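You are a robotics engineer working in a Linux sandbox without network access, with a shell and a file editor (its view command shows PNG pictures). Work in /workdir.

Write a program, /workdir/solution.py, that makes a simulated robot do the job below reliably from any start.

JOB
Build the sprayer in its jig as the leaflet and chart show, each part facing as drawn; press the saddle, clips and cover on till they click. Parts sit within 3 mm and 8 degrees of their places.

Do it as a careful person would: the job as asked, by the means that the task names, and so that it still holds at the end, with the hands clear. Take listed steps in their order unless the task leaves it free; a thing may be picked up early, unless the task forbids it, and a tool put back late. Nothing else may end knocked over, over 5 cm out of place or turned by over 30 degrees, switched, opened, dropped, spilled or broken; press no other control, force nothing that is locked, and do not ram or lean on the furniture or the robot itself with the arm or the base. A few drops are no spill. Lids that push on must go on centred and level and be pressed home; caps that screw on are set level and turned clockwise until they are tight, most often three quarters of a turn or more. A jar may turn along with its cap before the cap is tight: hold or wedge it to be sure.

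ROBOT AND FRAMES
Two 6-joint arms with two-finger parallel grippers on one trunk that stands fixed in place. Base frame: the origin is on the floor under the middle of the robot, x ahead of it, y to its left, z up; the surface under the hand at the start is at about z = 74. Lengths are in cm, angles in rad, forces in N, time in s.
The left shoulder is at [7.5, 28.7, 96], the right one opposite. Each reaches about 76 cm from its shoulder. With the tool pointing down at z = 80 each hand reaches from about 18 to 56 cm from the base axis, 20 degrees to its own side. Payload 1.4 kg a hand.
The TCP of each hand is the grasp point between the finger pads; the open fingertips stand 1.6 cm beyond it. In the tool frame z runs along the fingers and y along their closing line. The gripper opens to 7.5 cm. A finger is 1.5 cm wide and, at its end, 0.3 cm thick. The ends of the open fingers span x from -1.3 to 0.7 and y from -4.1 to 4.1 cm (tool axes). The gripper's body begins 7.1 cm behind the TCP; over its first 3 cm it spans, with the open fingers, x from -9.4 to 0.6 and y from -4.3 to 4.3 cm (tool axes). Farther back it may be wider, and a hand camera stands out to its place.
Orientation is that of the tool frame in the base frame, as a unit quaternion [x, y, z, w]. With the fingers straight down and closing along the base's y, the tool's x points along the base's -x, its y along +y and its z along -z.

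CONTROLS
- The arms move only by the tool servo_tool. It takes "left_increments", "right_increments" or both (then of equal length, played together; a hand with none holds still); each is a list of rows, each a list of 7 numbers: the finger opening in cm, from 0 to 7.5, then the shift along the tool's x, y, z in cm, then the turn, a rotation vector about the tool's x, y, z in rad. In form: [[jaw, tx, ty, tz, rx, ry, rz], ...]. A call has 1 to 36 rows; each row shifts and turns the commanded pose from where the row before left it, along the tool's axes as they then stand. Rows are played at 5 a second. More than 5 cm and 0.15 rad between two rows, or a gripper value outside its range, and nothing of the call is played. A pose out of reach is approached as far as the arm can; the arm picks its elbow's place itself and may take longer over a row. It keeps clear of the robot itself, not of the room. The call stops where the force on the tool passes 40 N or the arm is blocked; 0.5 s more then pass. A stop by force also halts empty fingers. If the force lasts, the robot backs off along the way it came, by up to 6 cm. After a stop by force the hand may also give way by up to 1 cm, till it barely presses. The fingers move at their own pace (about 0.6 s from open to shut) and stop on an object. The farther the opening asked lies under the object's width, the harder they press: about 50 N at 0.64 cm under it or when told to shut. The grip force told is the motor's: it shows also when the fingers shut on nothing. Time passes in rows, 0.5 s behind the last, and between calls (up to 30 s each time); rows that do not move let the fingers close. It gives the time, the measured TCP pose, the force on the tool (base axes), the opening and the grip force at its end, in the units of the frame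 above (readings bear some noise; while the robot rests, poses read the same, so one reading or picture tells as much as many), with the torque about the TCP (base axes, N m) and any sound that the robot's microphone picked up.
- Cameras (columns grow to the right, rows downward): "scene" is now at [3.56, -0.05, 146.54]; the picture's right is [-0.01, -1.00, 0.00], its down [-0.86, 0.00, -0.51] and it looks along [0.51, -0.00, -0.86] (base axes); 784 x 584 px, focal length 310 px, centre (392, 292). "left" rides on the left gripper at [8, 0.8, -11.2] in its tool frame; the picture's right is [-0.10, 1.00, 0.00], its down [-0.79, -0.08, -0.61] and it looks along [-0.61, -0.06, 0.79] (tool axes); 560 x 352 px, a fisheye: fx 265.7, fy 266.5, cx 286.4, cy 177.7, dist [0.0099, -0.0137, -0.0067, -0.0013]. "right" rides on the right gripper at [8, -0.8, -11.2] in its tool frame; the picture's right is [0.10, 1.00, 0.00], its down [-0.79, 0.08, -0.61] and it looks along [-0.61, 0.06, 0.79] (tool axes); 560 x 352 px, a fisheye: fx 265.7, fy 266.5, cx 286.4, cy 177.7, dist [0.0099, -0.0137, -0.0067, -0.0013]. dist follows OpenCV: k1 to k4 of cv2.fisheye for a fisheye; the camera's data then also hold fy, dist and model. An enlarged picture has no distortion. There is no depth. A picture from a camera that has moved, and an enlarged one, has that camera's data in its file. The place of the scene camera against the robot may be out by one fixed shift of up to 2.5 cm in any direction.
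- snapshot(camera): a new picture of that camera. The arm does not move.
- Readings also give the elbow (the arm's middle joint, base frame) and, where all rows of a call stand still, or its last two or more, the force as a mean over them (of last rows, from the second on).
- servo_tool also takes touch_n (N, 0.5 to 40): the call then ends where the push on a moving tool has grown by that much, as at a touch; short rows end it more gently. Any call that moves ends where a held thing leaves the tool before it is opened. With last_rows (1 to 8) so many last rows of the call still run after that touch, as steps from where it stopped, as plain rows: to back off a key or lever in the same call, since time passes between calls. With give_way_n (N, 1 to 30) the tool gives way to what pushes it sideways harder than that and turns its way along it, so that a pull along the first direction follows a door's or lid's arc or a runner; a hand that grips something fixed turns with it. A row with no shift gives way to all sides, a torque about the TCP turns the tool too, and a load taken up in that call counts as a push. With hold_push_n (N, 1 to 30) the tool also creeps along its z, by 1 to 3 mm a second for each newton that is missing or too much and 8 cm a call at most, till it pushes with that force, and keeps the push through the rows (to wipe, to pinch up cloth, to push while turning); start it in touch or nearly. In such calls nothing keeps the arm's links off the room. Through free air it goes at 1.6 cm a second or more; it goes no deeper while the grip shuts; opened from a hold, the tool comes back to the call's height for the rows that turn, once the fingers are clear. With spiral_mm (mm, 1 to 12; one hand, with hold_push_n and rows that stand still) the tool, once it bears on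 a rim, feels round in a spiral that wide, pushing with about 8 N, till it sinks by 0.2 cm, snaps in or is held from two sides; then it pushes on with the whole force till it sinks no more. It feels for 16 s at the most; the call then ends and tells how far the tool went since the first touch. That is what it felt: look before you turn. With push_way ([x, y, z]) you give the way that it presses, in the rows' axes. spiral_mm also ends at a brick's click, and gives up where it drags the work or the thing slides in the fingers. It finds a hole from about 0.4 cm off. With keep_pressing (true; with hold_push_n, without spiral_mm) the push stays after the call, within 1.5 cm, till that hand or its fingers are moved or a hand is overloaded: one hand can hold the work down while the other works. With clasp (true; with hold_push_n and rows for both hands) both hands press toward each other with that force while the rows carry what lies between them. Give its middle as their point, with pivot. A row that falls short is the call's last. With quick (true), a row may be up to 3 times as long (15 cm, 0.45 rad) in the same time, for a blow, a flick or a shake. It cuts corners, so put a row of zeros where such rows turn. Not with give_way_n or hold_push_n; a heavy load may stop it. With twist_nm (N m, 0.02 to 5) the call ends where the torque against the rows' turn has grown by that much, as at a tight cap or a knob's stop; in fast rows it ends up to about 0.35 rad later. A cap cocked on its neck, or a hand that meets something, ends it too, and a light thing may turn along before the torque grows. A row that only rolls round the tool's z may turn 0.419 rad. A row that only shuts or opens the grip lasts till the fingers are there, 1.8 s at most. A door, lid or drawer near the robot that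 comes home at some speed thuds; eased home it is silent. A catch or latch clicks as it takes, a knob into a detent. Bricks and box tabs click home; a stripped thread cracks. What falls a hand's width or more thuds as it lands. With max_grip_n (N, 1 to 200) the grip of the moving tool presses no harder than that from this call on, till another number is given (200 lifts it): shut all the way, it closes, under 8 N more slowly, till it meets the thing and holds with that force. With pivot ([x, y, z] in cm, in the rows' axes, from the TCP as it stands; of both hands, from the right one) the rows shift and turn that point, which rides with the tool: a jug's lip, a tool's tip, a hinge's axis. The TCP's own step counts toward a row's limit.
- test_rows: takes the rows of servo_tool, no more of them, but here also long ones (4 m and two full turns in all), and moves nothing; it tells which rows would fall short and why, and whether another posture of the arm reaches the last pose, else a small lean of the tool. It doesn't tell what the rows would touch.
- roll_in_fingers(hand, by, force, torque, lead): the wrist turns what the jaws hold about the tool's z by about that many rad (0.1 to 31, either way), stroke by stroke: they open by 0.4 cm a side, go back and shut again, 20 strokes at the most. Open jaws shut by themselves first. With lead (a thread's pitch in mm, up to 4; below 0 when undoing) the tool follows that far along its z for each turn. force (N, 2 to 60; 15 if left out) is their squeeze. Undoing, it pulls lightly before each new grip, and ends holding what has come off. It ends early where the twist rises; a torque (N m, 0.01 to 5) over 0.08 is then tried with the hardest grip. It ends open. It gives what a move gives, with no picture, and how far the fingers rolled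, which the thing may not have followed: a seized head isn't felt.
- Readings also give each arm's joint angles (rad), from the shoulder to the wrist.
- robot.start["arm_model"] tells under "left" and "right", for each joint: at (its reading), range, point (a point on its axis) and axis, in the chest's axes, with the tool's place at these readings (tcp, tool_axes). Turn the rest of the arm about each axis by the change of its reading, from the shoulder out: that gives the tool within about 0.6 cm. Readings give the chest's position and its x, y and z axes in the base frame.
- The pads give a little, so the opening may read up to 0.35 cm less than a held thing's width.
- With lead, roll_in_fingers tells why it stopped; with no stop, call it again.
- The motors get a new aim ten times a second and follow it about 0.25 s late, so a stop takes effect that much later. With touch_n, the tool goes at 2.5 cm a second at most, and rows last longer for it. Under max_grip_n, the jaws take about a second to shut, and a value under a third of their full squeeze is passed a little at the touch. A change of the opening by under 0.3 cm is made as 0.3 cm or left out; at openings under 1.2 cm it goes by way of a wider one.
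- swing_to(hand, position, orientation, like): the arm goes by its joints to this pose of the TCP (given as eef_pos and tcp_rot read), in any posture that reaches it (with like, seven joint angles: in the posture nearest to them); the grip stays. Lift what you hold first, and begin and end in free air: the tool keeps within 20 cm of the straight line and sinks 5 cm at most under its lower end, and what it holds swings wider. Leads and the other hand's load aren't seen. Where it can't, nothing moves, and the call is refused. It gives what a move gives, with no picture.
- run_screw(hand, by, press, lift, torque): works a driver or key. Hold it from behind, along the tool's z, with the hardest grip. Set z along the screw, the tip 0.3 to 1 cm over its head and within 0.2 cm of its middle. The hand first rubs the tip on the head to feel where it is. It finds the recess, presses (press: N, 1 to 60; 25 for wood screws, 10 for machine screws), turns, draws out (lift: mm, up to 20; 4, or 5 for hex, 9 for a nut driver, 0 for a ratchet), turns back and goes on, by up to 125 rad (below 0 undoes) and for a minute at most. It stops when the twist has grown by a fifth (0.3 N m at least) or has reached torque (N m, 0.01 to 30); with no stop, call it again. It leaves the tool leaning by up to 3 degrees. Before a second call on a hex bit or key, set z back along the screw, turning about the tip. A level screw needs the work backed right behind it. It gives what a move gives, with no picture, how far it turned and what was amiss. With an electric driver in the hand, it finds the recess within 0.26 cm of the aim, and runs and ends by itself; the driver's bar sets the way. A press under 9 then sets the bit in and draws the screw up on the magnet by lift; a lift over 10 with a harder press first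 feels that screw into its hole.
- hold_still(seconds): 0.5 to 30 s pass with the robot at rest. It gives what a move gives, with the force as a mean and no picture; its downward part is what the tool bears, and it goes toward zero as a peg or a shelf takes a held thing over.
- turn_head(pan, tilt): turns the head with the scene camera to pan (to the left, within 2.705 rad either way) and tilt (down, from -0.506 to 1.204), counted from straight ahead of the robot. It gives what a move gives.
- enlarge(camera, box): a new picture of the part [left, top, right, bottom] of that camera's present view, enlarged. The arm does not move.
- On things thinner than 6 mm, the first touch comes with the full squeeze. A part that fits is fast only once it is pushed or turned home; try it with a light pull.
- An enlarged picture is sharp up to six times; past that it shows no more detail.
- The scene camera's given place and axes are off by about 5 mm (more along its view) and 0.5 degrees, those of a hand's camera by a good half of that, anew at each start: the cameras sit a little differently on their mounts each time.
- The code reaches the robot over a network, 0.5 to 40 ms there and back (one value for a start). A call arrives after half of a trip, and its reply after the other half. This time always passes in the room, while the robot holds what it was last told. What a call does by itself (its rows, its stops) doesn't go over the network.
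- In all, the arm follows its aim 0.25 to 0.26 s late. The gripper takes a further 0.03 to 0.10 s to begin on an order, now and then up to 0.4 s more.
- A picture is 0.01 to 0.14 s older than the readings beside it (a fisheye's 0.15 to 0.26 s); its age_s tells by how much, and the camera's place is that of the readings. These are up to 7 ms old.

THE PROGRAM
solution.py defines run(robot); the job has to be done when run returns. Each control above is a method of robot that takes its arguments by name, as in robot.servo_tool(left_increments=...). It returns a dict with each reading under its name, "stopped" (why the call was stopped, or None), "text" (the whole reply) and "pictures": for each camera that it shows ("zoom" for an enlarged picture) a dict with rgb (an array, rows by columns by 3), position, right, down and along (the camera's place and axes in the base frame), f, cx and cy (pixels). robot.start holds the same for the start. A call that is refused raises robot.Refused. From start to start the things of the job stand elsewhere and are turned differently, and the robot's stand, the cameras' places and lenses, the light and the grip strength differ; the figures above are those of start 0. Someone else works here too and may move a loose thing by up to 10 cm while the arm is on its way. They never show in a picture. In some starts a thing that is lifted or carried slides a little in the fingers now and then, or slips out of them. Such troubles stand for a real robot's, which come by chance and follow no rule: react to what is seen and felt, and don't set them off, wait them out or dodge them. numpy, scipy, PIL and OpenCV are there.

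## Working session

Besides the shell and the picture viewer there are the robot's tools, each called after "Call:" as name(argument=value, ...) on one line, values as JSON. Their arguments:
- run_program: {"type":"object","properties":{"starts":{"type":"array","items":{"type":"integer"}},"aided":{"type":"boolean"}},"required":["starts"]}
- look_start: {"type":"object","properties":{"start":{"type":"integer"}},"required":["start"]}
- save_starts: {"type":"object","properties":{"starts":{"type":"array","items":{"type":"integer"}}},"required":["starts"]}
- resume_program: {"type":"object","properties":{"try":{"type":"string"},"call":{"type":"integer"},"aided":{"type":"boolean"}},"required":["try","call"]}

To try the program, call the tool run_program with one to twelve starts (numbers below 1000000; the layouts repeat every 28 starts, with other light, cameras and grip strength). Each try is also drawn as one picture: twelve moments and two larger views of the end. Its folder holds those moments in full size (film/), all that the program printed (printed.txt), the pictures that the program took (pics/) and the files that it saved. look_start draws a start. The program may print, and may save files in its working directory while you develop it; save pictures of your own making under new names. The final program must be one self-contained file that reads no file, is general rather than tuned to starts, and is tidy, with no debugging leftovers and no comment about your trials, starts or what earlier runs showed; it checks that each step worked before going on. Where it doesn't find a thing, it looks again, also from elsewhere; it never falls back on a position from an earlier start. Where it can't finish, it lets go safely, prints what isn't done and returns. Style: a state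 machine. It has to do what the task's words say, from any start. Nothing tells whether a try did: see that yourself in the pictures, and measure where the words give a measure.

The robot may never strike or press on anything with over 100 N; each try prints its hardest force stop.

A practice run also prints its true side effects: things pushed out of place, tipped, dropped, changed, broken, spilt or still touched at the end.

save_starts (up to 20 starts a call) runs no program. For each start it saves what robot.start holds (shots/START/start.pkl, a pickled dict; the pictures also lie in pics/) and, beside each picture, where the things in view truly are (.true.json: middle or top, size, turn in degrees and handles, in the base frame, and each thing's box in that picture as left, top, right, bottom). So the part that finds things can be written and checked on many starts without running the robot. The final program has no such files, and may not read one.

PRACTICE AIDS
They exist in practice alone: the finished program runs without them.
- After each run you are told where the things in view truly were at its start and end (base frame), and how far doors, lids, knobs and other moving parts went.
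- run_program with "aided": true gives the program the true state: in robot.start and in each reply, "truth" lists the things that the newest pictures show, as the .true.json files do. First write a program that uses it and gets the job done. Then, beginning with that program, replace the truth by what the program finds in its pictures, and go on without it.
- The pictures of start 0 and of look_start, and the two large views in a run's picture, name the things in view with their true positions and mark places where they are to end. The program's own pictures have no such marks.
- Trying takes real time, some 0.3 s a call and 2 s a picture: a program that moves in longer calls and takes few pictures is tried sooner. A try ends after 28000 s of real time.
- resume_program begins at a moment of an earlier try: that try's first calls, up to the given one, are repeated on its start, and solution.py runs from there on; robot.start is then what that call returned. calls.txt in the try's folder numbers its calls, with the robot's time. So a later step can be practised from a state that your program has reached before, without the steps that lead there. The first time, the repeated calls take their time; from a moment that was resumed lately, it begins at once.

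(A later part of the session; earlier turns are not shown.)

```bash
cd /workdir; cat src/e_models.py
```

```text
# ---------------------------------------------------------------- shapes of the things
# Frame of the sprayer: x from the handle to the barrel, y from the jet to the motor,
# z up from the shell's rim. Each part's own frame has these axes when it is seated.

TABLE_Z = 74.0
PLATE = 1.0
SHELL_IN_JIG = (0.02, 0.04, 2.95)
BARREL = 6.0
HANDLE_POSTS = [(2.0, 8.3), (2.0, 0.9), (-8.14, 8.31), (-8.14, 1.3)]
BARREL_POSTS = [(8.15, 10.0), (3.85, 10.0), (7.965, 1.2), (8.05, -9.8), (3.94, -9.8)]


def rounded(x, y, radius, grow=0.0):
    """Outline of a rectangle with round corners, grown on every side."""
    corners = [(x[1] - radius, y[1] - radius), (x[0] + radius, y[1] - radius),
               (x[0] + radius, y[0] + radius), (x[1] - radius, y[0] + radius)]
    angles = (np.arange(4)[:, None] + np.arange(5) / 4) * np.pi / 2
    return (np.array(corners)[:, None] + (radius + grow) * np.stack([np.cos(angles), np.sin(angles)], -1)
            ).reshape(-1, 2)


def handle_outline(grow=0.0, back=2.99):
    return rounded((-9.25, back), (0.19, 9.31), 1.36, grow)


def window_outline(grow=0.0):
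    return rounded((-7.23, 1.29), (1.70, 5.70), 0.89, grow)


def loft(loops, paint, sharp=True):
    """A closed band whose cross sections run through the loops, given as (outline, level)."""
    sections = np.stack([ring(outline, 2, level) for outline, level in loops], 1)
    return [Piece(a, b, paint, sharp=sharp) for a, b in zip(sections, np.roll(sections, -1, 0))]


def chamfered(axis, face, way, thick, span, floor, top, chamfer, paint):
    """A wall that faces against way along the axis, with a lead-in at its top."""
    profile = [(face, floor), (face + way * thick, floor), (face + way * thick, top),
               (face + way * chamfer, top), (face, top - chamfer)]
    return prism(profile, 1 - axis, *span, paint)


def guides(axis, middle, half, thick, span, floor, top):
    return [chamfered(axis, middle + way * half, way, thick, span, floor, top, 0.15, 'grey') for way in (-1, 1)]


def cradle(axis, place, half, bed, ribs, floor, top=-0.05):
    """Ribs across the axis and two end stops round a part with these half sizes."""
    thin = half[axis] < 0.5
    pieces = guides(1 - axis, place[1 - axis], half[1 - axis], 0.21,
                    about(place[axis], min(0.6, half[axis] + 0.21)), floor, -0.4)
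    for rib in ribs:
        spans = [about(place[axis], half[axis]), about(rib, 0.205)]
        pieces += guides(axis, place[axis], half[axis], 0.21 if thin else 0.3, spans[1], floor, top)
        pieces.append(box(spans[axis], spans[1 - axis], (floor, bed), 'grey'))
    return pieces


def ledges(axis, place, reach, bed, floor, top):
    """The two pockets that take the legs of a clip whose width lies along the axis."""
    pieces = []
    for way in (-1, 1):
        spans = [about(place[axis], 0.657), sorted(place[1 - axis] + way * np.array(reach))]
        pieces += guides(axis, place[axis], 0.657, 0.25, spans[1], floor, top)
        pieces.append(box(spans[axis], spans[1 - axis], (floor, bed), 'grey'))
    return pieces


SEATS = {'water pump': (BARREL, 2.053, 0.14), 'pump motor': (BARREL, 6.706, 0.04),
         'inlet valve': (BARREL, -5.994, 0.29), 'inline filter': (BARREL, -2.294, 0.045),
         'brass jet': (BARREL, -9.551, 0.047), 'lamp board': (BARREL, -7.947, 0.05),
         'trigger switch': (2.143, 4.003, 0.27), 'battery cell': (-3.276, 7.509, 0.25),
         'charging board': (-8.09, 4.702, 0.0), 'control board': (-3.022, 0.768, 0.0),
         'far cell clip': (-1.77, 7.509, 0.6), 'near cell clip': (-4.778, 7.509, 0.6),
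         'motor saddle': (BARREL, 6.706, 0.64), 'vented cover': (0, 0, 0)}


def shell_solid():
    deep, floor = -2.3, -1.64
    pieces = [rod(1.42, 0, 2.13, 2.89, 'grey', (-6.02, 0.05), bevel=0.1),
              prism(circle(0.3, (-6.02, 0.05), 8), 0, 1.6, 2.13, 'grey', sharp=False)]
    for way in (-1, 1):
        end = [(3.25, 0), (8.75, 0), (8.5, -1.2), (7.2, -2.2), (4.8, -2.2), (3.5, -1.2)]
        pieces += [box(sorted(BARREL + way * np.array([2.75, 3.05])), (-11.1, 11.1), (-0.5, 0), 'grey'),
                   box(sorted(BARREL + way * np.array([3.05, 3.25])), (-0.24, 9.38), (-0.5, 0), 'grey'),
                   prism(end, 1, *sorted((way * 10.7, way * 11.1)), 'grey')]
    for a in np.arange(8) * np.pi / 8:
        section = [(BARREL + r * math.cos(t), -0.45 - (r - 1.0) * math.sin(t))
                   for r, t in ((2.75, a), (3.05, a), (3.05, a + np.pi / 8), (2.75, a + np.pi / 8))]
        pieces.append(prism(section, 1, -11.1, 11.1, 'grey', sharp=False))
    for outer, inner, low in ((handle_outline(), handle_outline(-0.31), floor),
                              (window_outline(0.31), window_outline(), -1.95)):
        pieces += loft([(outer, low), (outer, 0), (inner, 0), (inner, low)], 'grey')
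    pieces += loft([(handle_outline(-0.2), -1.95), (handle_outline(), floor), (window_outline(0.1), floor),
                    (window_outline(0.1), -1.95)], 'grey', sharp=False)
    for outside, inside, way in ((0.19, 0.5, 1), (9.31, 9.0, -1)):
        pieces += [box((1.4, 2.9), sorted((outside, inside)), (floor, 0), 'grey'),
                   prism([(2.9, inside), (1.9, inside), (2.9, inside + way)], 2, floor, 0, 'grey', sharp=False)]
    for posts, top in ((BARREL_POSTS, 1.165), (HANDLE_POSTS, 1.05)):
        pieces += [rod(0.265, 2, -1.5, top, 'grey', at, sides=12) for at in posts]
    pieces += cradle(0, SEATS['pump motor'], (1.387, 2.136), -1.31, (8.307, 5.104), deep)
    pieces += cradle(0, SEATS['water pump'], (1.336, 1.784), -1.16, (3.252, 1.851), deep)
    pieces += cradle(0, SEATS['inline filter'], (0.935, 1.63), -0.855, (-1.196, -3.39), deep)
    pieces += cradle(0, SEATS['inlet valve'], (0.937, 1.136), -0.76, (-5.243, -6.746), deep)
    pieces += cradle(0, SEATS['brass jet'], (0.835, 0.836), -0.753, (-9.149,), deep)
    pieces += cradle(1, SEATS['lamp board'], (1.738, 0.113), -1.55, (4.546, 7.454), deep)
    pieces += cradle(1, SEATS['battery cell'], (3.294, 0.938), -0.653, (-0.368, -6.184), floor, top=0.26)
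    pieces += cradle(0, SEATS['trigger switch'], (0.354, 1.435), -0.75, (5.0, 3.0), floor)
    pieces += cradle(1, SEATS['control board'], (3.548, 0.113), -1.3, (0.187, -6.231), floor)
    pieces += cradle(0, SEATS['charging board'], (0.113, 2.04), -1.3, (6.41, 3.0), floor)
    for name in ('far cell clip', 'near cell clip'):
        pieces += ledges(0, SEATS[name], (0.956, 1.416), -0.25, floor, 0.15)
    return Solid(pieces + ledges(1, SEATS['motor saddle'], (1.416, 1.877), -0.36, deep, 0.05))


def cover_solid():
    pieces = []
    for radius, top, span in ((3.05, 2.53, (-11.1, 11.1)), (3.25, 2.75, (-0.24, 9.38))):
        dome = [(BARREL + radius * math.cos(a), 0.7 + (top - 0.7) * math.sin(a)) for a in np.linspace(0, np.pi, 17)]
        pieces.append(prism([(BARREL + radius, 0)] + dome + [(BARREL - radius, 0)], 1, *span, 'white'))
    edge = [(0, 0)] + [(0.26 * (1 - math.cos(a)), 1.68 + 0.26 * math.sin(a)) for a in np.linspace(0, np.pi / 2, 4)]
    pieces += loft([(handle_outline(-inset, 4.5), z) for inset, z in edge]
                   + [(window_outline(inset), z) for inset, z in edge[::-1]], 'white')
    return Solid(pieces + [rod(0.32, 2, 1.93, 1.944, 'any', at, sides=12) for at in HANDLE_POSTS])


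def jig_solid():
    blocks = [(0, 9.348, 1, (5.04, 8.05)), (0, 9.237, 1, (-10.28, -8.05)), (0, 2.823, -1, (-10.28, -8.05)),
              (1, 9.426, 1, (-5.01, -1.5)), (1, 0.156, -1, (-5.01, -1.5)), (0, -9.293, -1, (3.03, 6.55))]
    pads = [((-8.84, -7.63), (1.02, 8.57), 1.0), ((4.83, 7.25), (8.05, 9.06), 0.38),
            ((4.83, 7.25), (0.51, 2.53), 0.28), ((4.83, 7.25), (-9.57, -8.56), 0.38)]
    return Solid([box((-11.25, 11.25), (-13.1, 13.1), (-PLATE, 0), 'grey', bevel=0.1)]
                 + [chamfered(axis, face, way, 1.25, span, 0, 2.82, 0.4, 'blue') for axis, face, way, span in blocks]
                 + [box(x, y, (0, height), 'blue') for x, y, height in pads])


def kitting_board(rails, slots):
    """A board with pairs of rails, as (axis, place, half gap, half length, height), and slots."""
    for axis, place, reach in slots:
        for way in (-1, 1):
            rails = rails + [(axis, np.add(place, way * reach * np.eye(2)[1 - axis]), 0.11, 0.25, 1.1)]
    pieces = [box((-5.5, 5.5), (-12.5, 12.5), (-0.8, 0), 'grey', bevel=0.08)]
    for axis, place, gap, length, height in rails:
        for way in (-1, 1):
            spans = [sorted(place[axis] + way * np.array([gap, gap + 0.25])), about(place[1 - axis], length)]
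            pieces.append(box(spans[axis], spans[1 - axis], (0, height), 'grey'))
    return Solid(pieces)


def arch(axis, outer, inner, half_height, paint):
    """A clip or saddle whose legs stand apart along the axis."""
    bar = half_height - 0.25
    outlines = [rectangle((-outer, outer), (bar, half_height))]
    for way in (-1, 1):
        outlines.append([(way * outer, bar), (way * outer, -half_height), (way * (inner + 0.135), -half_height),
                         (way * inner, 0.21 - half_height), (way * inner, bar)])
    return [prism(outline, 1 - axis, -0.6, 0.6, paint) for outline in outlines]


def banded(radius, axis, levels, paints):
    return [rod(radius, axis, lo, hi, paint, bevel=0.06 * (lo == levels[0] or hi == levels[-1]))
            for lo, hi, paint in zip(levels, levels[1:], paints)]


Pad = namedtuple('Pad', 'axis span patches')


def pad(axis, half_width, *patches):
    """Two opposite faces that the fingers may hold, with their patches in the other two coordinates."""
    return Pad(axis, (-half_width, half_width), patches)


class Kind:
    """What is known of a sort of part: its shape, where to hold it, its symmetry and how it can lie."""

    def __init__(self, pieces, paint, pads, entry, round_axis=None, two_way=False, snaps=False,
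                 weight_at=(0, 0, 0)):
        self.solid = pieces if isinstance(pieces, Solid) else Solid(pieces)
        self.paint, self.pads, self.entry = PAINT[paint], pads, entry
        self.round_axis, self.snaps = round_axis, snaps
        self.weight_at = np.array(weight_at, float)
        self.reach = np.linalg.norm(self.solid.corners, axis=1).max()
        self.large = self.reach > 8
        rolls = np.eye(3)[None] if round_axis is None else spin(round_axis, np.arange(24) * np.pi / 12)
        self.twins = pose(np.concatenate([rolls, rolls @ rz(np.pi)]) if two_way else rolls)
        downs = []
        for down in (-EZ,) if self.large else (-EZ, EZ, -EX, EX, -EY, EY):
            if not any((self.twins[:, :3, :3] @ down @ other > 0.99).any() for other in downs):
                downs.append(down)
        self.lies = [aligning(down, -EZ) for down in downs]

    def lying(self, rot, at=(0, 0, 0)):
        """The pose with this turn in which the part's lowest corner is as high as the point."""
        return pose(rot, at - EZ * (self.solid.corners @ rot[2]).min())

    @functools.cache
    def ways_to_lie(self):
        """All poses on a level surface that look different, in steps of 15 degrees."""
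        poses = []
        for lie, yaw in itertools.product(self.lies, np.arange(24) * np.pi / 12):
            T = self.lying(rz(yaw) @ lie)
            looks = (T @ self.twins)[:, :3, :3]
            if all((looks * other[:3, :3]).sum((1, 2)).max() < 2.99 for other in poses):
                poses.append(T)
        return poses

    def nearest_twin(self, T, other):
        """The pose that looks like T and is turned least from the other."""
        twins = T @ self.twins
        T = twins[(twins[:, :3, :3] * other[:3, :3]).sum((1, 2)).argmax()]
        if self.round_axis is None:
            return T
        axis = self.round_axis
        return pose(aligning(other[:3, axis], T[:3, axis]) @ other[:3, :3], T[:3, 3])

    def apart(self, T, other):
        """Distance and angle between two poses of the part."""
        T = self.nearest_twin(T, other)
        return norm(T[:3, 3] - other[:3, 3]), norm(rotvec(T @ inv(other)))

    def levelled(self, T):
        """The nearest pose in which the part lies on a face, and the angle to it."""
        if self.round_axis is None:
            ups = np.vstack([T[:3, :3].T, -T[:3, :3].T])
        else:
            axis = T[:3, self.round_axis]
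            ups = unit([axis, -axis, EZ - axis * axis[2]])
        up = ups[ups[:, 2].argmax()]
        return pose(aligning(up, EZ) @ T[:3, :3], T[:3, 3]), angle_between(up, EZ)


def square(u, v):
    return (-u, u), (-v, v)


def arch_pads(axis, outer, inner, half_height):
    legs = [(sorted((way * inner, way * outer)), (-half_height, half_height)) for way in (-1, 1)]
    return [pad(axis, outer, square(0.6, half_height)),
            pad(1 - axis, 0.6, ((-outer, outer), (half_height - 0.25, half_height)), *legs)]


def handle_pads(z):
    return [Pad(1, (0.19, 1.70), [((-6.3, 0.4), z)]), Pad(1, (5.70, 9.31), [((-6.3, 0.4), z)]),
            Pad(0, (-9.25, -7.23), [((2.6, 4.8), z)])]


PUMP = Kind([box((-1.29, 1.29), (-0.78, 1.75), (-1.3, 1.3), 'black', bevel=0.15),
             box((-1.29, 1.29), (-1.75, -0.78), (-1.3, 1.3), 'cream', bevel=0.15),
             rod(0.3, 1, -2.29, -1.75, 'cream', (0, -0.11), bevel=0.04, sides=16),
             box((-0.19, 0.19), (0.465, 1.465), (1.3, 1.305), 'white'),
             prism([(-0.64, 0.465), (0.64, 0.465), (0, -0.4)], 2, 1.3, 1.305, 'white')],
            'black', [pad(1, 1.75, square(1.15, 1.15)), pad(0, 1.3, square(1.6, 1.15)),
                      pad(2, 1.3, square(1.15, 1.6))], entry=1.11)
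MOTOR = Kind(banded(1.35, 1, (-2.1, 1.46, 2.1), ('silver', 'red'))
             + [rod(0.35, 1, -2.77, -2.1, 'brass', bevel=0.04, sides=16)],
             'red', [pad(0, 1.35, square(2.0, 0)), pad(1, 2.1, square(1.2, 0.5), square(0.5, 1.2), square(0.9, 0.9))],
             entry=0.91, round_axis=1)
VALVE = Kind([box((-0.9, 0.9), (-1.1, 1.1), (-1.05, 1.05), 'green', bevel=0.13),
              rod(0.35, 0, -2.42, -0.9, 'green', (0, -0.05), bevel=0.05, sides=16)],
             'green', [pad(1, 1.1, square(0.8, 0.95)), pad(0, 0.9, square(1.0, 0.95)), pad(2, 1.05, square(0.8, 1.0))],
             entry=0.71)
FILTER = Kind(banded(0.9, 1, (-1.6, -1.41, -1.11, 1.11, 1.41, 1.6), ('orange', 'white') * 2 + ('orange',)),
              'orange', [pad(0, 0.9, square(1.5, 0)), pad(1, 1.6, square(0.8, 0.3), square(0.3, 0.8), square(0.6, 0.6))],
              entry=0.45, round_axis=1, two_way=True)
JET = Kind(banded(0.8, 1, (-0.8, 0.8), ('brass',))
           + [Piece(ring(circle(0.5, sides=16), 1, -0.8), ring(circle(0.25, sides=16), 1, -1.1), 'black')],
           'brass', [pad(0, 0.8, square(0.75, 0)), Pad(1, (-1.1, 0.8), [square(0.2, 0.2)])], entry=0.36, round_axis=1)
LAMP = Kind([box((-1.7, 1.7), (-0.08, 0.08), (-1.6, 1.6), 'navy')]
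            + [box(about(0.88 * math.cos(a), 0.18), (-0.26, -0.08), about(0.88 * math.sin(a), 0.16), 'cream', bevel=0.03)
               for a in np.arange(6) * np.pi / 3],
            'navy', [pad(1, 0.08, square(1.7, 1.6)), pad(0, 1.7, square(0, 1.6))], entry=1.5)
SWITCH = Kind([box((-0.31, 0.31), (-1.4, 1.4), (-1.02, 1.02), 'black', bevel=0.06),
               box((-0.21, 0.21), (-0.3, 0.3), (1.02, 1.28), 'red', bevel=0.05)],
              'black', [pad(0, 0.31, square(1.35, 1.0)), pad(1, 1.4, square(0.25, 1.0))], entry=0.71, two_way=True)
CELL = Kind(banded(0.9, 0, (-3.25, 2.0, 3.13, 3.25), ('purple', 'red', 'purple'))
            + [prism(circle(0.78, sides=12), 0, -3.255, 3.255, 'any', sharp=False)],
            'purple', [pad(1, 0.9, square(3.1, 0)), pad(0, 3.25, square(0.8, 0.3), square(0.3, 0.8), square(0.6, 0.6))],
            entry=0.3, round_axis=0)
CHARGER = Kind([box((-0.08, 0.08), (-2, 2), (-1.3, 1.3), 'red'),
                box((-0.39, -0.08), (-0.45, 0.45), (0.02, 0.77), 'silver', bevel=0.03),
                box((-0.22, -0.08), (0.81, 1.2), (0.28, 0.74), 'black')],
               'red', [pad(0, 0.08, square(2.0, 1.3)), pad(1, 2.0, square(0, 1.3))], entry=1.25)
CONTROL = Kind([box((-3.5, 3.5), (-0.08, 0.08), (-1.3, 1.3), 'green'),
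                box((0.61, 1.81), (0.08, 0.3), (-0.16, 0.86), 'black', bevel=0.02),
                box((-1.36, -0.67), (0.08, 0.34), (-0.12, 0.52), 'silver', bevel=0.03),
                box((-2.38, -1.88), (0.08, 0.355), (-0.15, 0.49), 'cream', bevel=0.02)],
               'green', [pad(1, 0.08, square(3.5, 1.3))], entry=1.25)
CLIP = Kind(arch(1, 1.35, 0.95, 0.85, 'teal'), 'teal', arch_pads(1, 1.35, 0.95, 0.85),
            entry=0.4, two_way=True, snaps=True, weight_at=(0, 0, 0.2))
SADDLE = Kind(arch(0, 1.8, 1.45, 1.0, 'yellow'), 'yellow', arch_pads(0, 1.8, 1.45, 1.0),
              entry=0.41, two_way=True, snaps=True, weight_at=(0, 0, 0.3))
SHELL = Kind(shell_solid(), 'grey', handle_pads((-1.6, 0)), entry=2.1, weight_at=(3.0, 1.7, -1.0))
COVER = Kind(cover_solid(), 'white', handle_pads((0, 1.68)), entry=1.17, snaps=True, weight_at=(3.0, 1.7, 1.3))

LEAFLET = [('lower shell', SHELL), ('water pump', PUMP), ('pump motor', MOTOR), ('inlet valve', VALVE),
           ('inline filter', FILTER), ('brass jet', JET), ('lamp board', LAMP), ('trigger switch', SWITCH),
           ('battery cell', CELL), ('charging board', CHARGER), ('control board', CONTROL),
           ('far cell clip', CLIP), ('near cell clip', CLIP), ('motor saddle', SADDLE), ('vented cover', COVER)]

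TABLE = Solid([box((-100, 200), (-200, 200), (TABLE_Z - 4, TABLE_Z), 'table', sharp=False)])
JIG = jig_solid()
KITTING_BOARDS = {
    1: kitting_board([(0, (2.6, 8.05), 1.12, 1.45, 0.5), (0, (2.6, -8.5), 0.82, 1.1, 0.4),
                      (0, (-2.6, -3.0), 0.75, 0.56, 0.4)], [(1, (-2.6, 2.5), 1.45)]),
    -1: kitting_board([(1, (0, 9.8), 0.82, 2.3, 0.4), (0, (2.6, -8.5), 0.38, 1.0, 0.8)],
                      [(1, (0, 4.6), 3.2), (0, (2.6, -1.5), 1.7)])}

# ---------------------------------------------------------------- shape of a hand, in the tool's frame

# Cross sections of a finger: z, back and front edge in x, inner and outer face from the jaw line.
FINGER = np.array([(1.58, -0.58, 0.56, 0.0, 0.23), (-1.2, -3.1, 0.58, 0.03, 0.68), (-3.6, -5.35, 0.6, 0.12, 1.62),
                   (-4.5, -6.5, 0.6, 0.15, 2.0), (-5.3, -9.4, 0.6, 0.2, 2.3), (-7.1, -9.4, 0.6, 0.2, 2.5)])


def finger_at(z, column):
    return np.interp(z, FINGER[::-1, 0], FINGER[::-1, column])


def hand_solid(gap):
    pieces = []
    for way in (-1, 1):
        rings = [[(x, way * (gap / 2 + y), z) for x, y in rectangle((back, front), (inner, outer))]
                 for z, back, front, inner, outer in FINGER]
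        pieces += [Piece(a, b, 'hand', bevel=0.06, sharp=a[0][2] > -2) for a, b in zip(rings, rings[1:])]
    return Solid(pieces + [box((-9.4, 0.7), (-4.6, 4.6), (-10, -6.7), 'hand', sharp=False)])


def camera_mount(side):
    right, along = unit([-0.098 * side, 0.995, 0]), unit([-0.609, -0.06 * side, 0.791])
    return pose(np.stack([right, np.cross(along, right), along], 1), (8, 0.8 * side, -11.18))


def finger_points():
    """Points over the front part of one finger, with y counted from the jaw line."""
    points = []
    for z in np.r_[np.arange(1.6, 0, -0.15), np.arange(0, -4.6, -0.35)]:
        back, front, outer = finger_at(z, 1) - 0.03, finger_at(z, 2) + 0.04, finger_at(z, 4) + 0.04
        across = np.linspace(back, front, 2 + int((front - back) / (0.15 if z > 1.5 else 0.45 if z > -1 else 0.9)))
        points += [(x, outer, z) for x in across] + [(x, 0.0, z) for x in (across if z > 1.5 else (back, front))]
        if z < 0:
            points += [(x, outer / 2, z) for x in (back, front)]
    return np.array(points)


def body_points(side):
    """Points round the gripper's body, the wrist and the camera."""
    palm = [(x, y, z) for x in np.linspace(-9.4, 0.6, 5) for y in np.linspace(-4.5, 4.5, 5) for z in (-7.0, -9.5)
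            if z > -8 or abs(y) > 4 or x in (-9.4, 0.6)]
    heels = [(x, y, z) for x, z in ((-9.4, -5.3), (-7.5, -4.8)) for y in np.linspace(-3.5, 3.5, 5)]
    wrist = [(x, y, z) for z, radius in ((-13, 3.2), (-18, 5.0), (-23, 5.0)) for x, y in circle(radius, (-4.4, 0), 6)]
    cube = apply(camera_mount(side), list(itertools.product((-1.4, 1.4), (-1.4, 1.4), (-2.9, 0))))
    return np.vstack([palm, heels, wrist, cube, [(x, 0.4 * side, -12.5) for x in (2, 5)]])


FINGER_POINTS = finger_points()
BODY_POINTS = {side: body_points(side) for side in (1, -1)}
```

```bash
cd /workdir; cat src/f_finder.py src/g_bench.py
```

```text
# ---------------------------------------------------------------- height maps

class Relief:
    """The height of some things over a grid in the base frame."""
    CELL = 0.1
    LOW, HIGH = np.array([10.0, -80.0]), np.array([95.0, 80.0])

    def __init__(self, things=()):
        self.height = np.full(np.round((self.HIGH - self.LOW) / self.CELL).astype(int), TABLE_Z, np.float32)
        self.grown = {}
        for solid, T in things:
            for piece in solid.pieces:
                self.add(piece, T)

    def add(self, piece, T):
        corners = apply(T, piece.corners)
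        low, high = self.cells(corners.min(0)), self.cells(corners.max(0)) + 1
        x, y = ((np.arange(low[i], high[i]) * self.CELL + self.LOW[i]).astype(np.float32) for i in (0, 1))
        normals = piece.normals @ T[:3, :3].T
        top, bottom = corners[:, 2].max(), -1e3
        for (a, b, c), d in zip(normals.tolist(), (piece.offsets + normals @ T[:3, 3] + 0.02).tolist()):
            level = (d - a * x[:, None] - b * y) / (c if abs(c) > 1e-3 else math.copysign(1e-3, c))
            top, bottom = (top, np.maximum(bottom, level)) if math.copysign(1, c) < 0 else (np.minimum(top, level), bottom)
        patch = self.height[low[0]:high[0], low[1]:high[1]]
        np.maximum(patch, np.where(top >= bottom, top, 0), out=patch)

    def cells(self, points):
        index = np.rint((points[..., :2] - self.LOW) / self.CELL).astype(int)
        return np.clip(index, 0, np.array(self.height.shape) - 1)

    def under(self, points, margin=0.0):
        """The greatest height within a margin of each point; the least, for a margin below zero."""
        if margin and margin not in self.grown:
            side = 2 * round(abs(margin) / self.CELL) + 1
            shape = cv2.getStructuringElement(cv2.MORPH_ELLIPSE if side < 16 else cv2.MORPH_RECT, (side, side))
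            self.grown[margin] = (cv2.dilate if margin > 0 else cv2.erode)(self.height, shape)
        index = self.cells(points)
        return self.grown.get(margin, self.height)[index[..., 0], index[..., 1]]

    def sunk(self, points, margin=0.0):
        """How deep the deepest of each set of points lies under the surface."""
        return (self.under(points, margin) - points[..., 2]).max(-1)


# ---------------------------------------------------------------- finding the large things

class Plan:
    """A view redrawn as a map of the table's top."""
    CELL = 0.4

    def __init__(self, view, level=TABLE_Z + 0.8):
        self.x, self.y = (np.arange(Relief.LOW[i], Relief.HIGH[i], self.CELL) for i in (0, 1))
        self.view, self.level = view, level
        points = np.stack([*np.meshgrid(self.x, self.y, indexing='ij'), np.full((len(self.x), len(self.y)), level)], -1)
        small = view.whole(5.5)
        pixels = small.project(points)
        self.seen = small.shows(pixels, 0)
        self.colours = small.colours(pixels)
        u, v = chroma(self.colours)
        self.table = self.seen & (likeness(self.colours, PAINT['table']) > 0.3) & (v > 0.12)
        self.plain = (self.seen & (np.hypot(u, v) < 0.22) & (self.colours.mean(2) > 0.16)).astype(np.float32)

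    def cells(self, points):
        return (points[..., :2] - Relief.LOW) / self.CELL

    def cover(self, mask, solid, T, value=1):
        """Paints what a thing hides of the map."""
        for piece in solid.pieces:
            flat = self.cells(self.view.on_level(self.view.project(apply(T, piece.corners)), self.level))
            cv2.fillConvexPoly(mask, cv2.convexHull(np.rint(flat[:, ::-1] * 8).astype(np.int32)), value, shift=3)
        return mask

    def guesses(self, solid, z, yaws, taken, count):
        """The poses, best first, in which a solid's outline fits a plain patch that is not yet taken."""
        half = math.ceil(np.linalg.norm(solid.corners[:, :2], axis=1).max() / self.CELL) + 5
        evidence = np.where(taken, 0, np.where(self.table, -1, self.plain)).astype(np.float32)
        body = np.where(taken, -1, evidence).astype(np.float32)
        upright = np.zeros((2 * half + 1, 2 * half + 1), np.float32)
        for piece in solid.pieces:
            flat = np.rint((piece.corners[:, 1::-1] / self.CELL + half) * 8).astype(np.int32)
            cv2.fillConvexPoly(upright, cv2.convexHull(flat), 1, shift=3)
        found = []
        for yaw in yaws:
            inside = cv2.warpAffine(upright, cv2.getRotationMatrix2D((half, half), yaw / DEG, 1), upright.shape)
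            border = cv2.dilate(inside, np.ones((7, 7))) - inside
            score = (cv2.filter2D(body, -1, inside / inside.sum()) - cv2.filter2D(evidence, -1, border / border.sum()))
            for _ in range(2):
                i, j = np.unravel_index(score.argmax(), score.shape)
                found.append((score[i, j], pose(rz(yaw), (self.x[i], self.y[j], z))))
                score[max(0, i - 20):i + 20, max(0, j - 20):j + 20] = -9
        chosen = []
        for score, T in sorted(found, key=lambda f: -f[0]):
            if score > 0.6 and all(norm(T[:3, 3] - S[:3, 3]) > 4 or T[:3, 0] @ S[:3, 0] < 0.95 for S in chosen):
                chosen.append(T)
        return chosen[:count]

    def find(self, solid, z, yaws, taken, others, info):
        """Fits, best first, of a large thing that lies on the table."""
        fits = []
        for T in self.guesses(solid, z, yaws, taken, 4):
            view = self.view.around(apply(T, solid.middle), solid.radius + 3)
            view.others = others
            rough = fit_pose(solid, T, [view], info, reach=0.8, search=2.5, most=350)
            fits.append(fit_pose(solid, rough.T, [view], info, reach=0.3, mean=T, most=500))
        return sorted(fits, key=lambda fit: -fit.score)


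# ---------------------------------------------------------------- finding the small parts

def spots(view, paint, where):
    """The places, clearest first, at which a view of about 10 pixels a cm shows a patch of this paint."""
    mask = (likeness(view.smooth(0.8), paint) > 0.55).astype(np.float32)
    share = cv2.GaussianBlur(mask, (0, 0), 4.5) + 0.2 * cv2.GaussianBlur(mask, (0, 0), 12)
    rows, columns = np.nonzero((share > 0.2) & (share == cv2.dilate(share, np.ones((15, 15)))))
    order = np.argsort(-share[rows, columns])
    points = view.on_level(np.c_[columns, rows][order], TABLE_Z + 1.3)
    return points[where(points)]


class Patch:
    """A small picture of a place, and how much better than the background each paint explains it."""

    def __init__(self, kind, view, point, span=2.0):
        self.kind, self.solid = kind, kind.solid
        self.view = view = view.around(point, span * kind.reach + 0.3, 88)
        self.rays = view.rays(view.pixels())
        _, behind, _ = cast(view.others, view.T[:3, 3], self.rays.reshape(-1, 3))
        behind, colours = behind.reshape(88, 88), view.smooth(0.4)
        explained = np.zeros((88, 88), np.float32)
        for paint in np.unique(behind):
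            explained[behind == paint] = likeness(colours[behind == paint], paint)
        self.likes = {paint: likeness(colours, paint).astype(np.float32)
                      for paint in set(self.solid.paints) - {PAINT['any']}}
        self.gains = {paint: np.log((0.08 + like) / (0.08 + 0.8 * explained)) for paint, like in self.likes.items()}
        self.spare = self.likes[kind.paint] * (1 - explained)

    def paints(self, T, rays):
        return cast([(self.solid, T)], self.view.T[:3, 3], rays.reshape(-1, 3))[1].reshape(rays.shape[:2])

    def slide(self, T):
        """The evidence for a pose when it is shifted to where it fits best, and the shifted pose."""
        middle = self.view.on_level(np.full(2, 43.5), T[2, 3])
        paints = self.paints(pose(T[:3, :3], middle), self.rays[22:66, 22:66])
        score = sum(cv2.matchTemplate(gain, (paints == paint).astype(np.float32), cv2.TM_CCORR)
                    for paint, gain in self.gains.items())
        row, column = np.unravel_index(score.argmax(), score.shape)
        return score[row, column], pose(T[:3, :3], self.view.on_level(np.array([column, row]) + 21.5, T[2, 3]))

    def judge(self, T):
        """The evidence for a pose, and from 0 to 1 how well the colours fit with none left over round it."""
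        paints = self.paints(T, self.rays)
        masks = {paint: paints == paint for paint in self.likes if (paints == paint).any()}
        if not masks:
            return 0.0, 0.0
        inside = (paints > 0).astype(np.uint8)
        border = cv2.dilate(inside, np.ones((13, 13))) > cv2.dilate(inside, np.ones((3, 3)))
        share = np.average([self.likes[paint][mask].mean() for paint, mask in masks.items()],
                           weights=[mask.sum() ** 0.7 for mask in masks.values()])
        return (sum(self.gains[paint][mask].sum() for paint, mask in masks.items()),
                share * max(0.0, 1 - 1.5 * self.spare[border].mean()))

    def likely_poses(self, ground, count):
        """The best few poses that differ clearly, each leaned as far as that helps."""
        floor = ground.under(self.view.on_level(np.full(2, 43.5), TABLE_Z + 1.5))
        trials = [self.slide(shifted(T, floor * EZ)) for T in self.kind.ways_to_lie()]
        trials.sort(key=lambda trial: -trial[0] * (1 + 0.04 * (trial[1][2, 2] > 0.7)))
        chosen = []
        for score, T in trials:
            if len(chosen) < count and score > max(30, 0.65 * trials[0][0]):
                if all(self.kind.apart(T, other)[1] > 0.7 for _, other in chosen):
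                    chosen.append((score, T))
        for score, T in chosen:
            yield T
            leaned = T
            for angle in (0.35, 0.2, 0.2):
                turned = [self.slide(pose(turn(way * angle * axis) @ leaned[:3, :3], T[:3, 3]))
                          for axis in np.eye(3) for way in (-1, 1)]
                score, leaned = max(turned + [(score, leaned)], key=lambda trial: trial[0])
            if self.kind.levelled(leaned)[1] > 0.1:
                yield leaned


def settled(solid, T, eye, ground):
    """The pose moved along the line of sight till the solid rests on the ground."""
    ray = unit(T[:3, 3] - eye)
    for _ in range(3):
        T = shifted(T, ray * ground.sunk(apply(T, solid.corners), -0.4) / ray[2])
    return T


Sighting = namedtuple('Sighting', 'quality T')


def resting_fit(kind, T, view, ground, height_error, search=0.0):
    """The part's pose near T, lying flat unless it clearly leans, and how well its edges fit."""
    solid, eye = kind.solid, view.T[:3, 3]
    T = settled(solid, T, eye, ground)
    free = fit_pose(solid, T, [view], spread((0.6, 0.6, 0.2 + height_error), 0.2), 0.35, search=search, most=300)
    T, lean = kind.levelled(free.T)
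    if lean > 0.3:
        return free
    flat = fit_pose(solid, settled(solid, T, eye, ground), [view],
                    spread((0.4, 0.4, height_error), (0.006, 0.006, 0.2)), 0.2, most=300)
    return flat if flat.score > free.score - 0.07 or lean < 0.06 else free


def sight(kind, view, point, ground, height_error, expected=None):
    """The best explanation of what lies at a point as a part of this kind; in doubt it lies upright."""
    close = view.around(point, 2 * kind.reach + 1)
    fits = [] if expected is None else [resting_fit(kind, expected, close, ground, height_error, 0.8)]
    fits += [resting_fit(kind, T, close, ground, height_error) for T in Patch(kind, view, point).likely_poses(ground, 3)]
    if not fits:
        return Sighting(0.0, None)
    patch = Patch(kind, view, max(fits, key=lambda fit: fit.score).T[:3, 3], 1.3)
    rated = []
    for fit in fits:
        evidence, agreement = patch.judge(fit.T)
        bias = (1 + 0.04 * (fit.T[2, 2] > 0.7)) * (1 - 0.03 * (kind.levelled(fit.T)[1] > 0.1))
        rated.append((max(evidence, 0) * (0.6 + 0.4 * fit.score) * bias, Sighting(fit.score * agreement, fit.T)))
    return max(rated, key=lambda entry: entry[0])[1]


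def find_parts(kinds, view, ground, where):
    """The best sighting for each of these kinds, no two in one place; None where there is none."""
    sightings, small = [], view.whole(10.5)
    for kind in dict.fromkeys(kinds):
        points = spots(small, kind.paint, where)[:40]
        ranked = sorted(((Patch(kind, view, point).spare[32:56, 32:56].mean(), point) for point in points),
                        key=lambda entry: -entry[0])
        tried = []
        for spare, point in ranked:
            if spare > 0.02 and len(tried) < 7 and all(norm(point - p) > 0.6 * kind.solid.radius for p in tried):
                tried.append(point)
                sightings.append((kind, sight(kind, view, point, ground, 0.05)))
    found, taken = [None] * len(kinds), []
    for kind, (quality, T) in sorted(sightings, key=lambda s: -s[1].quality):
        free = [i for i, other in enumerate(kinds) if other is kind and found[i] is None]
        if free and quality > 0.15 and not any(overlap(kind.solid, T, *other) for other in taken):
            found[free[0]] = Sighting(quality, T)
            taken.append((kind.solid, T))
    return found


def overlap(a, A, b, B):
    """Whether two small solids would be in one place."""
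    def inside(solid, T, other, S):
        points = apply(inv(S) @ T, np.vstack([solid.middles, (solid.corners + solid.middle) / 2]))
        return (((points > other.lo - 0.1) & (points < other.hi + 0.1)).all(1)).mean() > 0.25
    return inside(a, A, b, B) or inside(b, B, a, A)


# ---------------------------------------------------------------- what is believed of the bench

ROBOT_FRONT, ROBOT_PLATE_Z = 19.5, 91.0
LEVEL = spread((1.5, 1.5, 0.3), (0.01, 0.01, 0.06))


class Part:
    """One part of the sprayer: where it is, if that is known, and whether it is built in."""

    def __init__(self, name, kind):
        self.name, self.kind, self.solid = name, kind, kind.solid
        self.T, self.built = None, False

    def middle(self):
        return apply(self.T, self.solid.middle)


class Bench:
    """The jig, the kitting boards, the parts, and what stands behind them."""

    def __init__(self):
        self.parts = [Part(name, kind) for name, kind in LEAFLET]
        self.shell = self.parts[0]
        self.jig, self.boards = None, {}
        self.scene_camera = None
        self.top = self.walls = None

    def seat(self, part):
        """The pose that a part has when it is built in."""
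        shell = self.shell.T if self.shell.built else self.jig @ pose(at=SHELL_IN_JIG)
        return shell @ pose(at=SEATS.get(part.name, (0, 0, 0)))

    def things(self, but=()):
        return ([(JIG, self.jig)] + [(KITTING_BOARDS[side], T) for side, T in self.boards.items()]
                + [(p.solid, p.T) for p in self.parts if p.T is not None and p not in but])

    def backdrop(self, but=()):
        return [(TABLE, pose())] + self.things(but)

    def relief(self, but=(), built=()):
        """The height of everything, with some parts left out and some as if they were built in."""
        relief = Relief(self.things(but) + [(p.solid, self.seat(p)) for p in built])
        np.maximum(relief.height, self.walls, out=relief.height)
        return relief

    def ground(self):
        """What a small part can come to lie on."""
        plates = [(Solid(KITTING_BOARDS[side].pieces[:1]), T) for side, T in self.boards.items()]
        return Relief([(JIG, self.jig)] + plates + [(p.solid, p.T) for p in self.parts
                                                    if p.T is not None and (p.kind.large or p.built)])

    def on_table(self, points):
        """How far inside the table's free top each point lies."""
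        index = np.rint((points[..., :2] - Relief.LOW) / Plan.CELL).astype(int)
        index = np.clip(index, 0, np.array(self.top.shape) - 1)
        return self.top[index[..., 0], index[..., 1]]

    def find_jig(self, view):
        """Finds the jig in the scene camera's view and takes it as the measure of level and height."""
        plan = Plan(view)
        fits = plan.find(JIG, TABLE_Z + PLATE, np.arange(-30, 31, 5) * DEG, np.zeros(plan.table.shape, bool),
                         [(TABLE, pose())], spread((2, 2, 1.5), (0.01, 0.01, 0.06)))
        if not fits or fits[0].score < 0.4:
            return False
        seen = fits[0].T
        jig = moved(seen, np.r_[0, 0, 0, rotvec(aligning(seen[:3, 2], EZ))], view.T[:3, 3])
        self.jig = shifted(jig, EZ * (TABLE_Z + PLATE - jig[2, 3]))
        self.scene_camera = inv(seen) @ view.T
        return True

    def find_large(self, view):
        """Finds the loose large things and the free part of the table's top."""
        plan = Plan(view)
        self.boards = {}
        loose = [p for p in self.parts if p.kind.large and not p.built]
        for part in loose:
            part.T = None
        taken = plan.cover(np.zeros(plan.table.shape, np.uint8), JIG, self.jig)
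        for which in loose[::-1] + list(KITTING_BOARDS):
            solid = which.solid if which in loose else KITTING_BOARDS[which]
            fits = plan.find(solid, TABLE_Z - solid.lo[2], np.arange(0, 360, 6) * DEG, taken,
                             self.backdrop(), spread((1.5, 1.5, 0.3), (0.03, 0.03, 0.06)))
            if fits and fits[0].score > 0.55:
                T = settled(solid, fits[0].T, view.T[:3, 3], Relief())
                plan.cover(taken, solid, T)
                if which in loose:
                    which.T = T
                else:
                    self.boards[which] = fit_pose(solid, pose(aligning(T[:3, 2], EZ) @ T[:3, :3], (*T[:2, 3], TABLE_Z + 0.8)),
                                                  [view.around(T[:3, 3], 16)], spread((1, 1, 0.01), (1e-3, 1e-3, 0.03))).T
        if self.top is None:
            self.outline(plan.table | (taken > 0), plan)

    def outline(self, free, plan):
        """Takes the free top from a map of it; what borders on it at the back is kept clear of."""
        free = cv2.morphologyEx(free.astype(np.uint8), cv2.MORPH_CLOSE, np.ones((5, 5)))
        free = cv2.morphologyEx(free, cv2.MORPH_OPEN, np.ones((7, 7)))
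        edge = max(cv2.findContours(free, cv2.RETR_EXTERNAL, cv2.CHAIN_APPROX_SIMPLE)[0], key=cv2.contourArea)
        free = cv2.drawContours(np.zeros_like(free), [edge], -1, 1, cv2.FILLED)
        free = cv2.morphologyEx(free, cv2.MORPH_CLOSE, np.ones((17, 17)))
        self.top = cv2.distanceTransform(free, cv2.DIST_L2, 3) * plan.CELL
        behind = cv2.distanceTransform(1 - free, cv2.DIST_L2, 3) * plan.CELL * (plan.x[:, None] > 55)
        walls = TABLE_Z + np.minimum(4 * behind, 30)
        walls[plan.x < ROBOT_FRONT] = ROBOT_PLATE_Z
        self.walls = cv2.resize(walls.astype(np.float32), Relief().height.shape[::-1])

    def find_small(self, view, parts):
        """Looks for these small parts in a view; those that it doesn't show are left unknown."""
        for part in parts:
            part.T = None
        view.others = self.backdrop()
        kinds = [part.kind for part in parts]
        for part, seen in zip(parts, find_parts(kinds, view, self.ground(), lambda p: self.on_table(p) > 0)):
            part.T = seen and seen.T

    def survey(self, view):
        view.T = self.jig @ self.scene_camera
        small = [p for p in self.parts if not p.kind.large and not p.built]
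        for part in small:
            part.T = None
        self.find_large(view)
        self.find_small(view, small)
```

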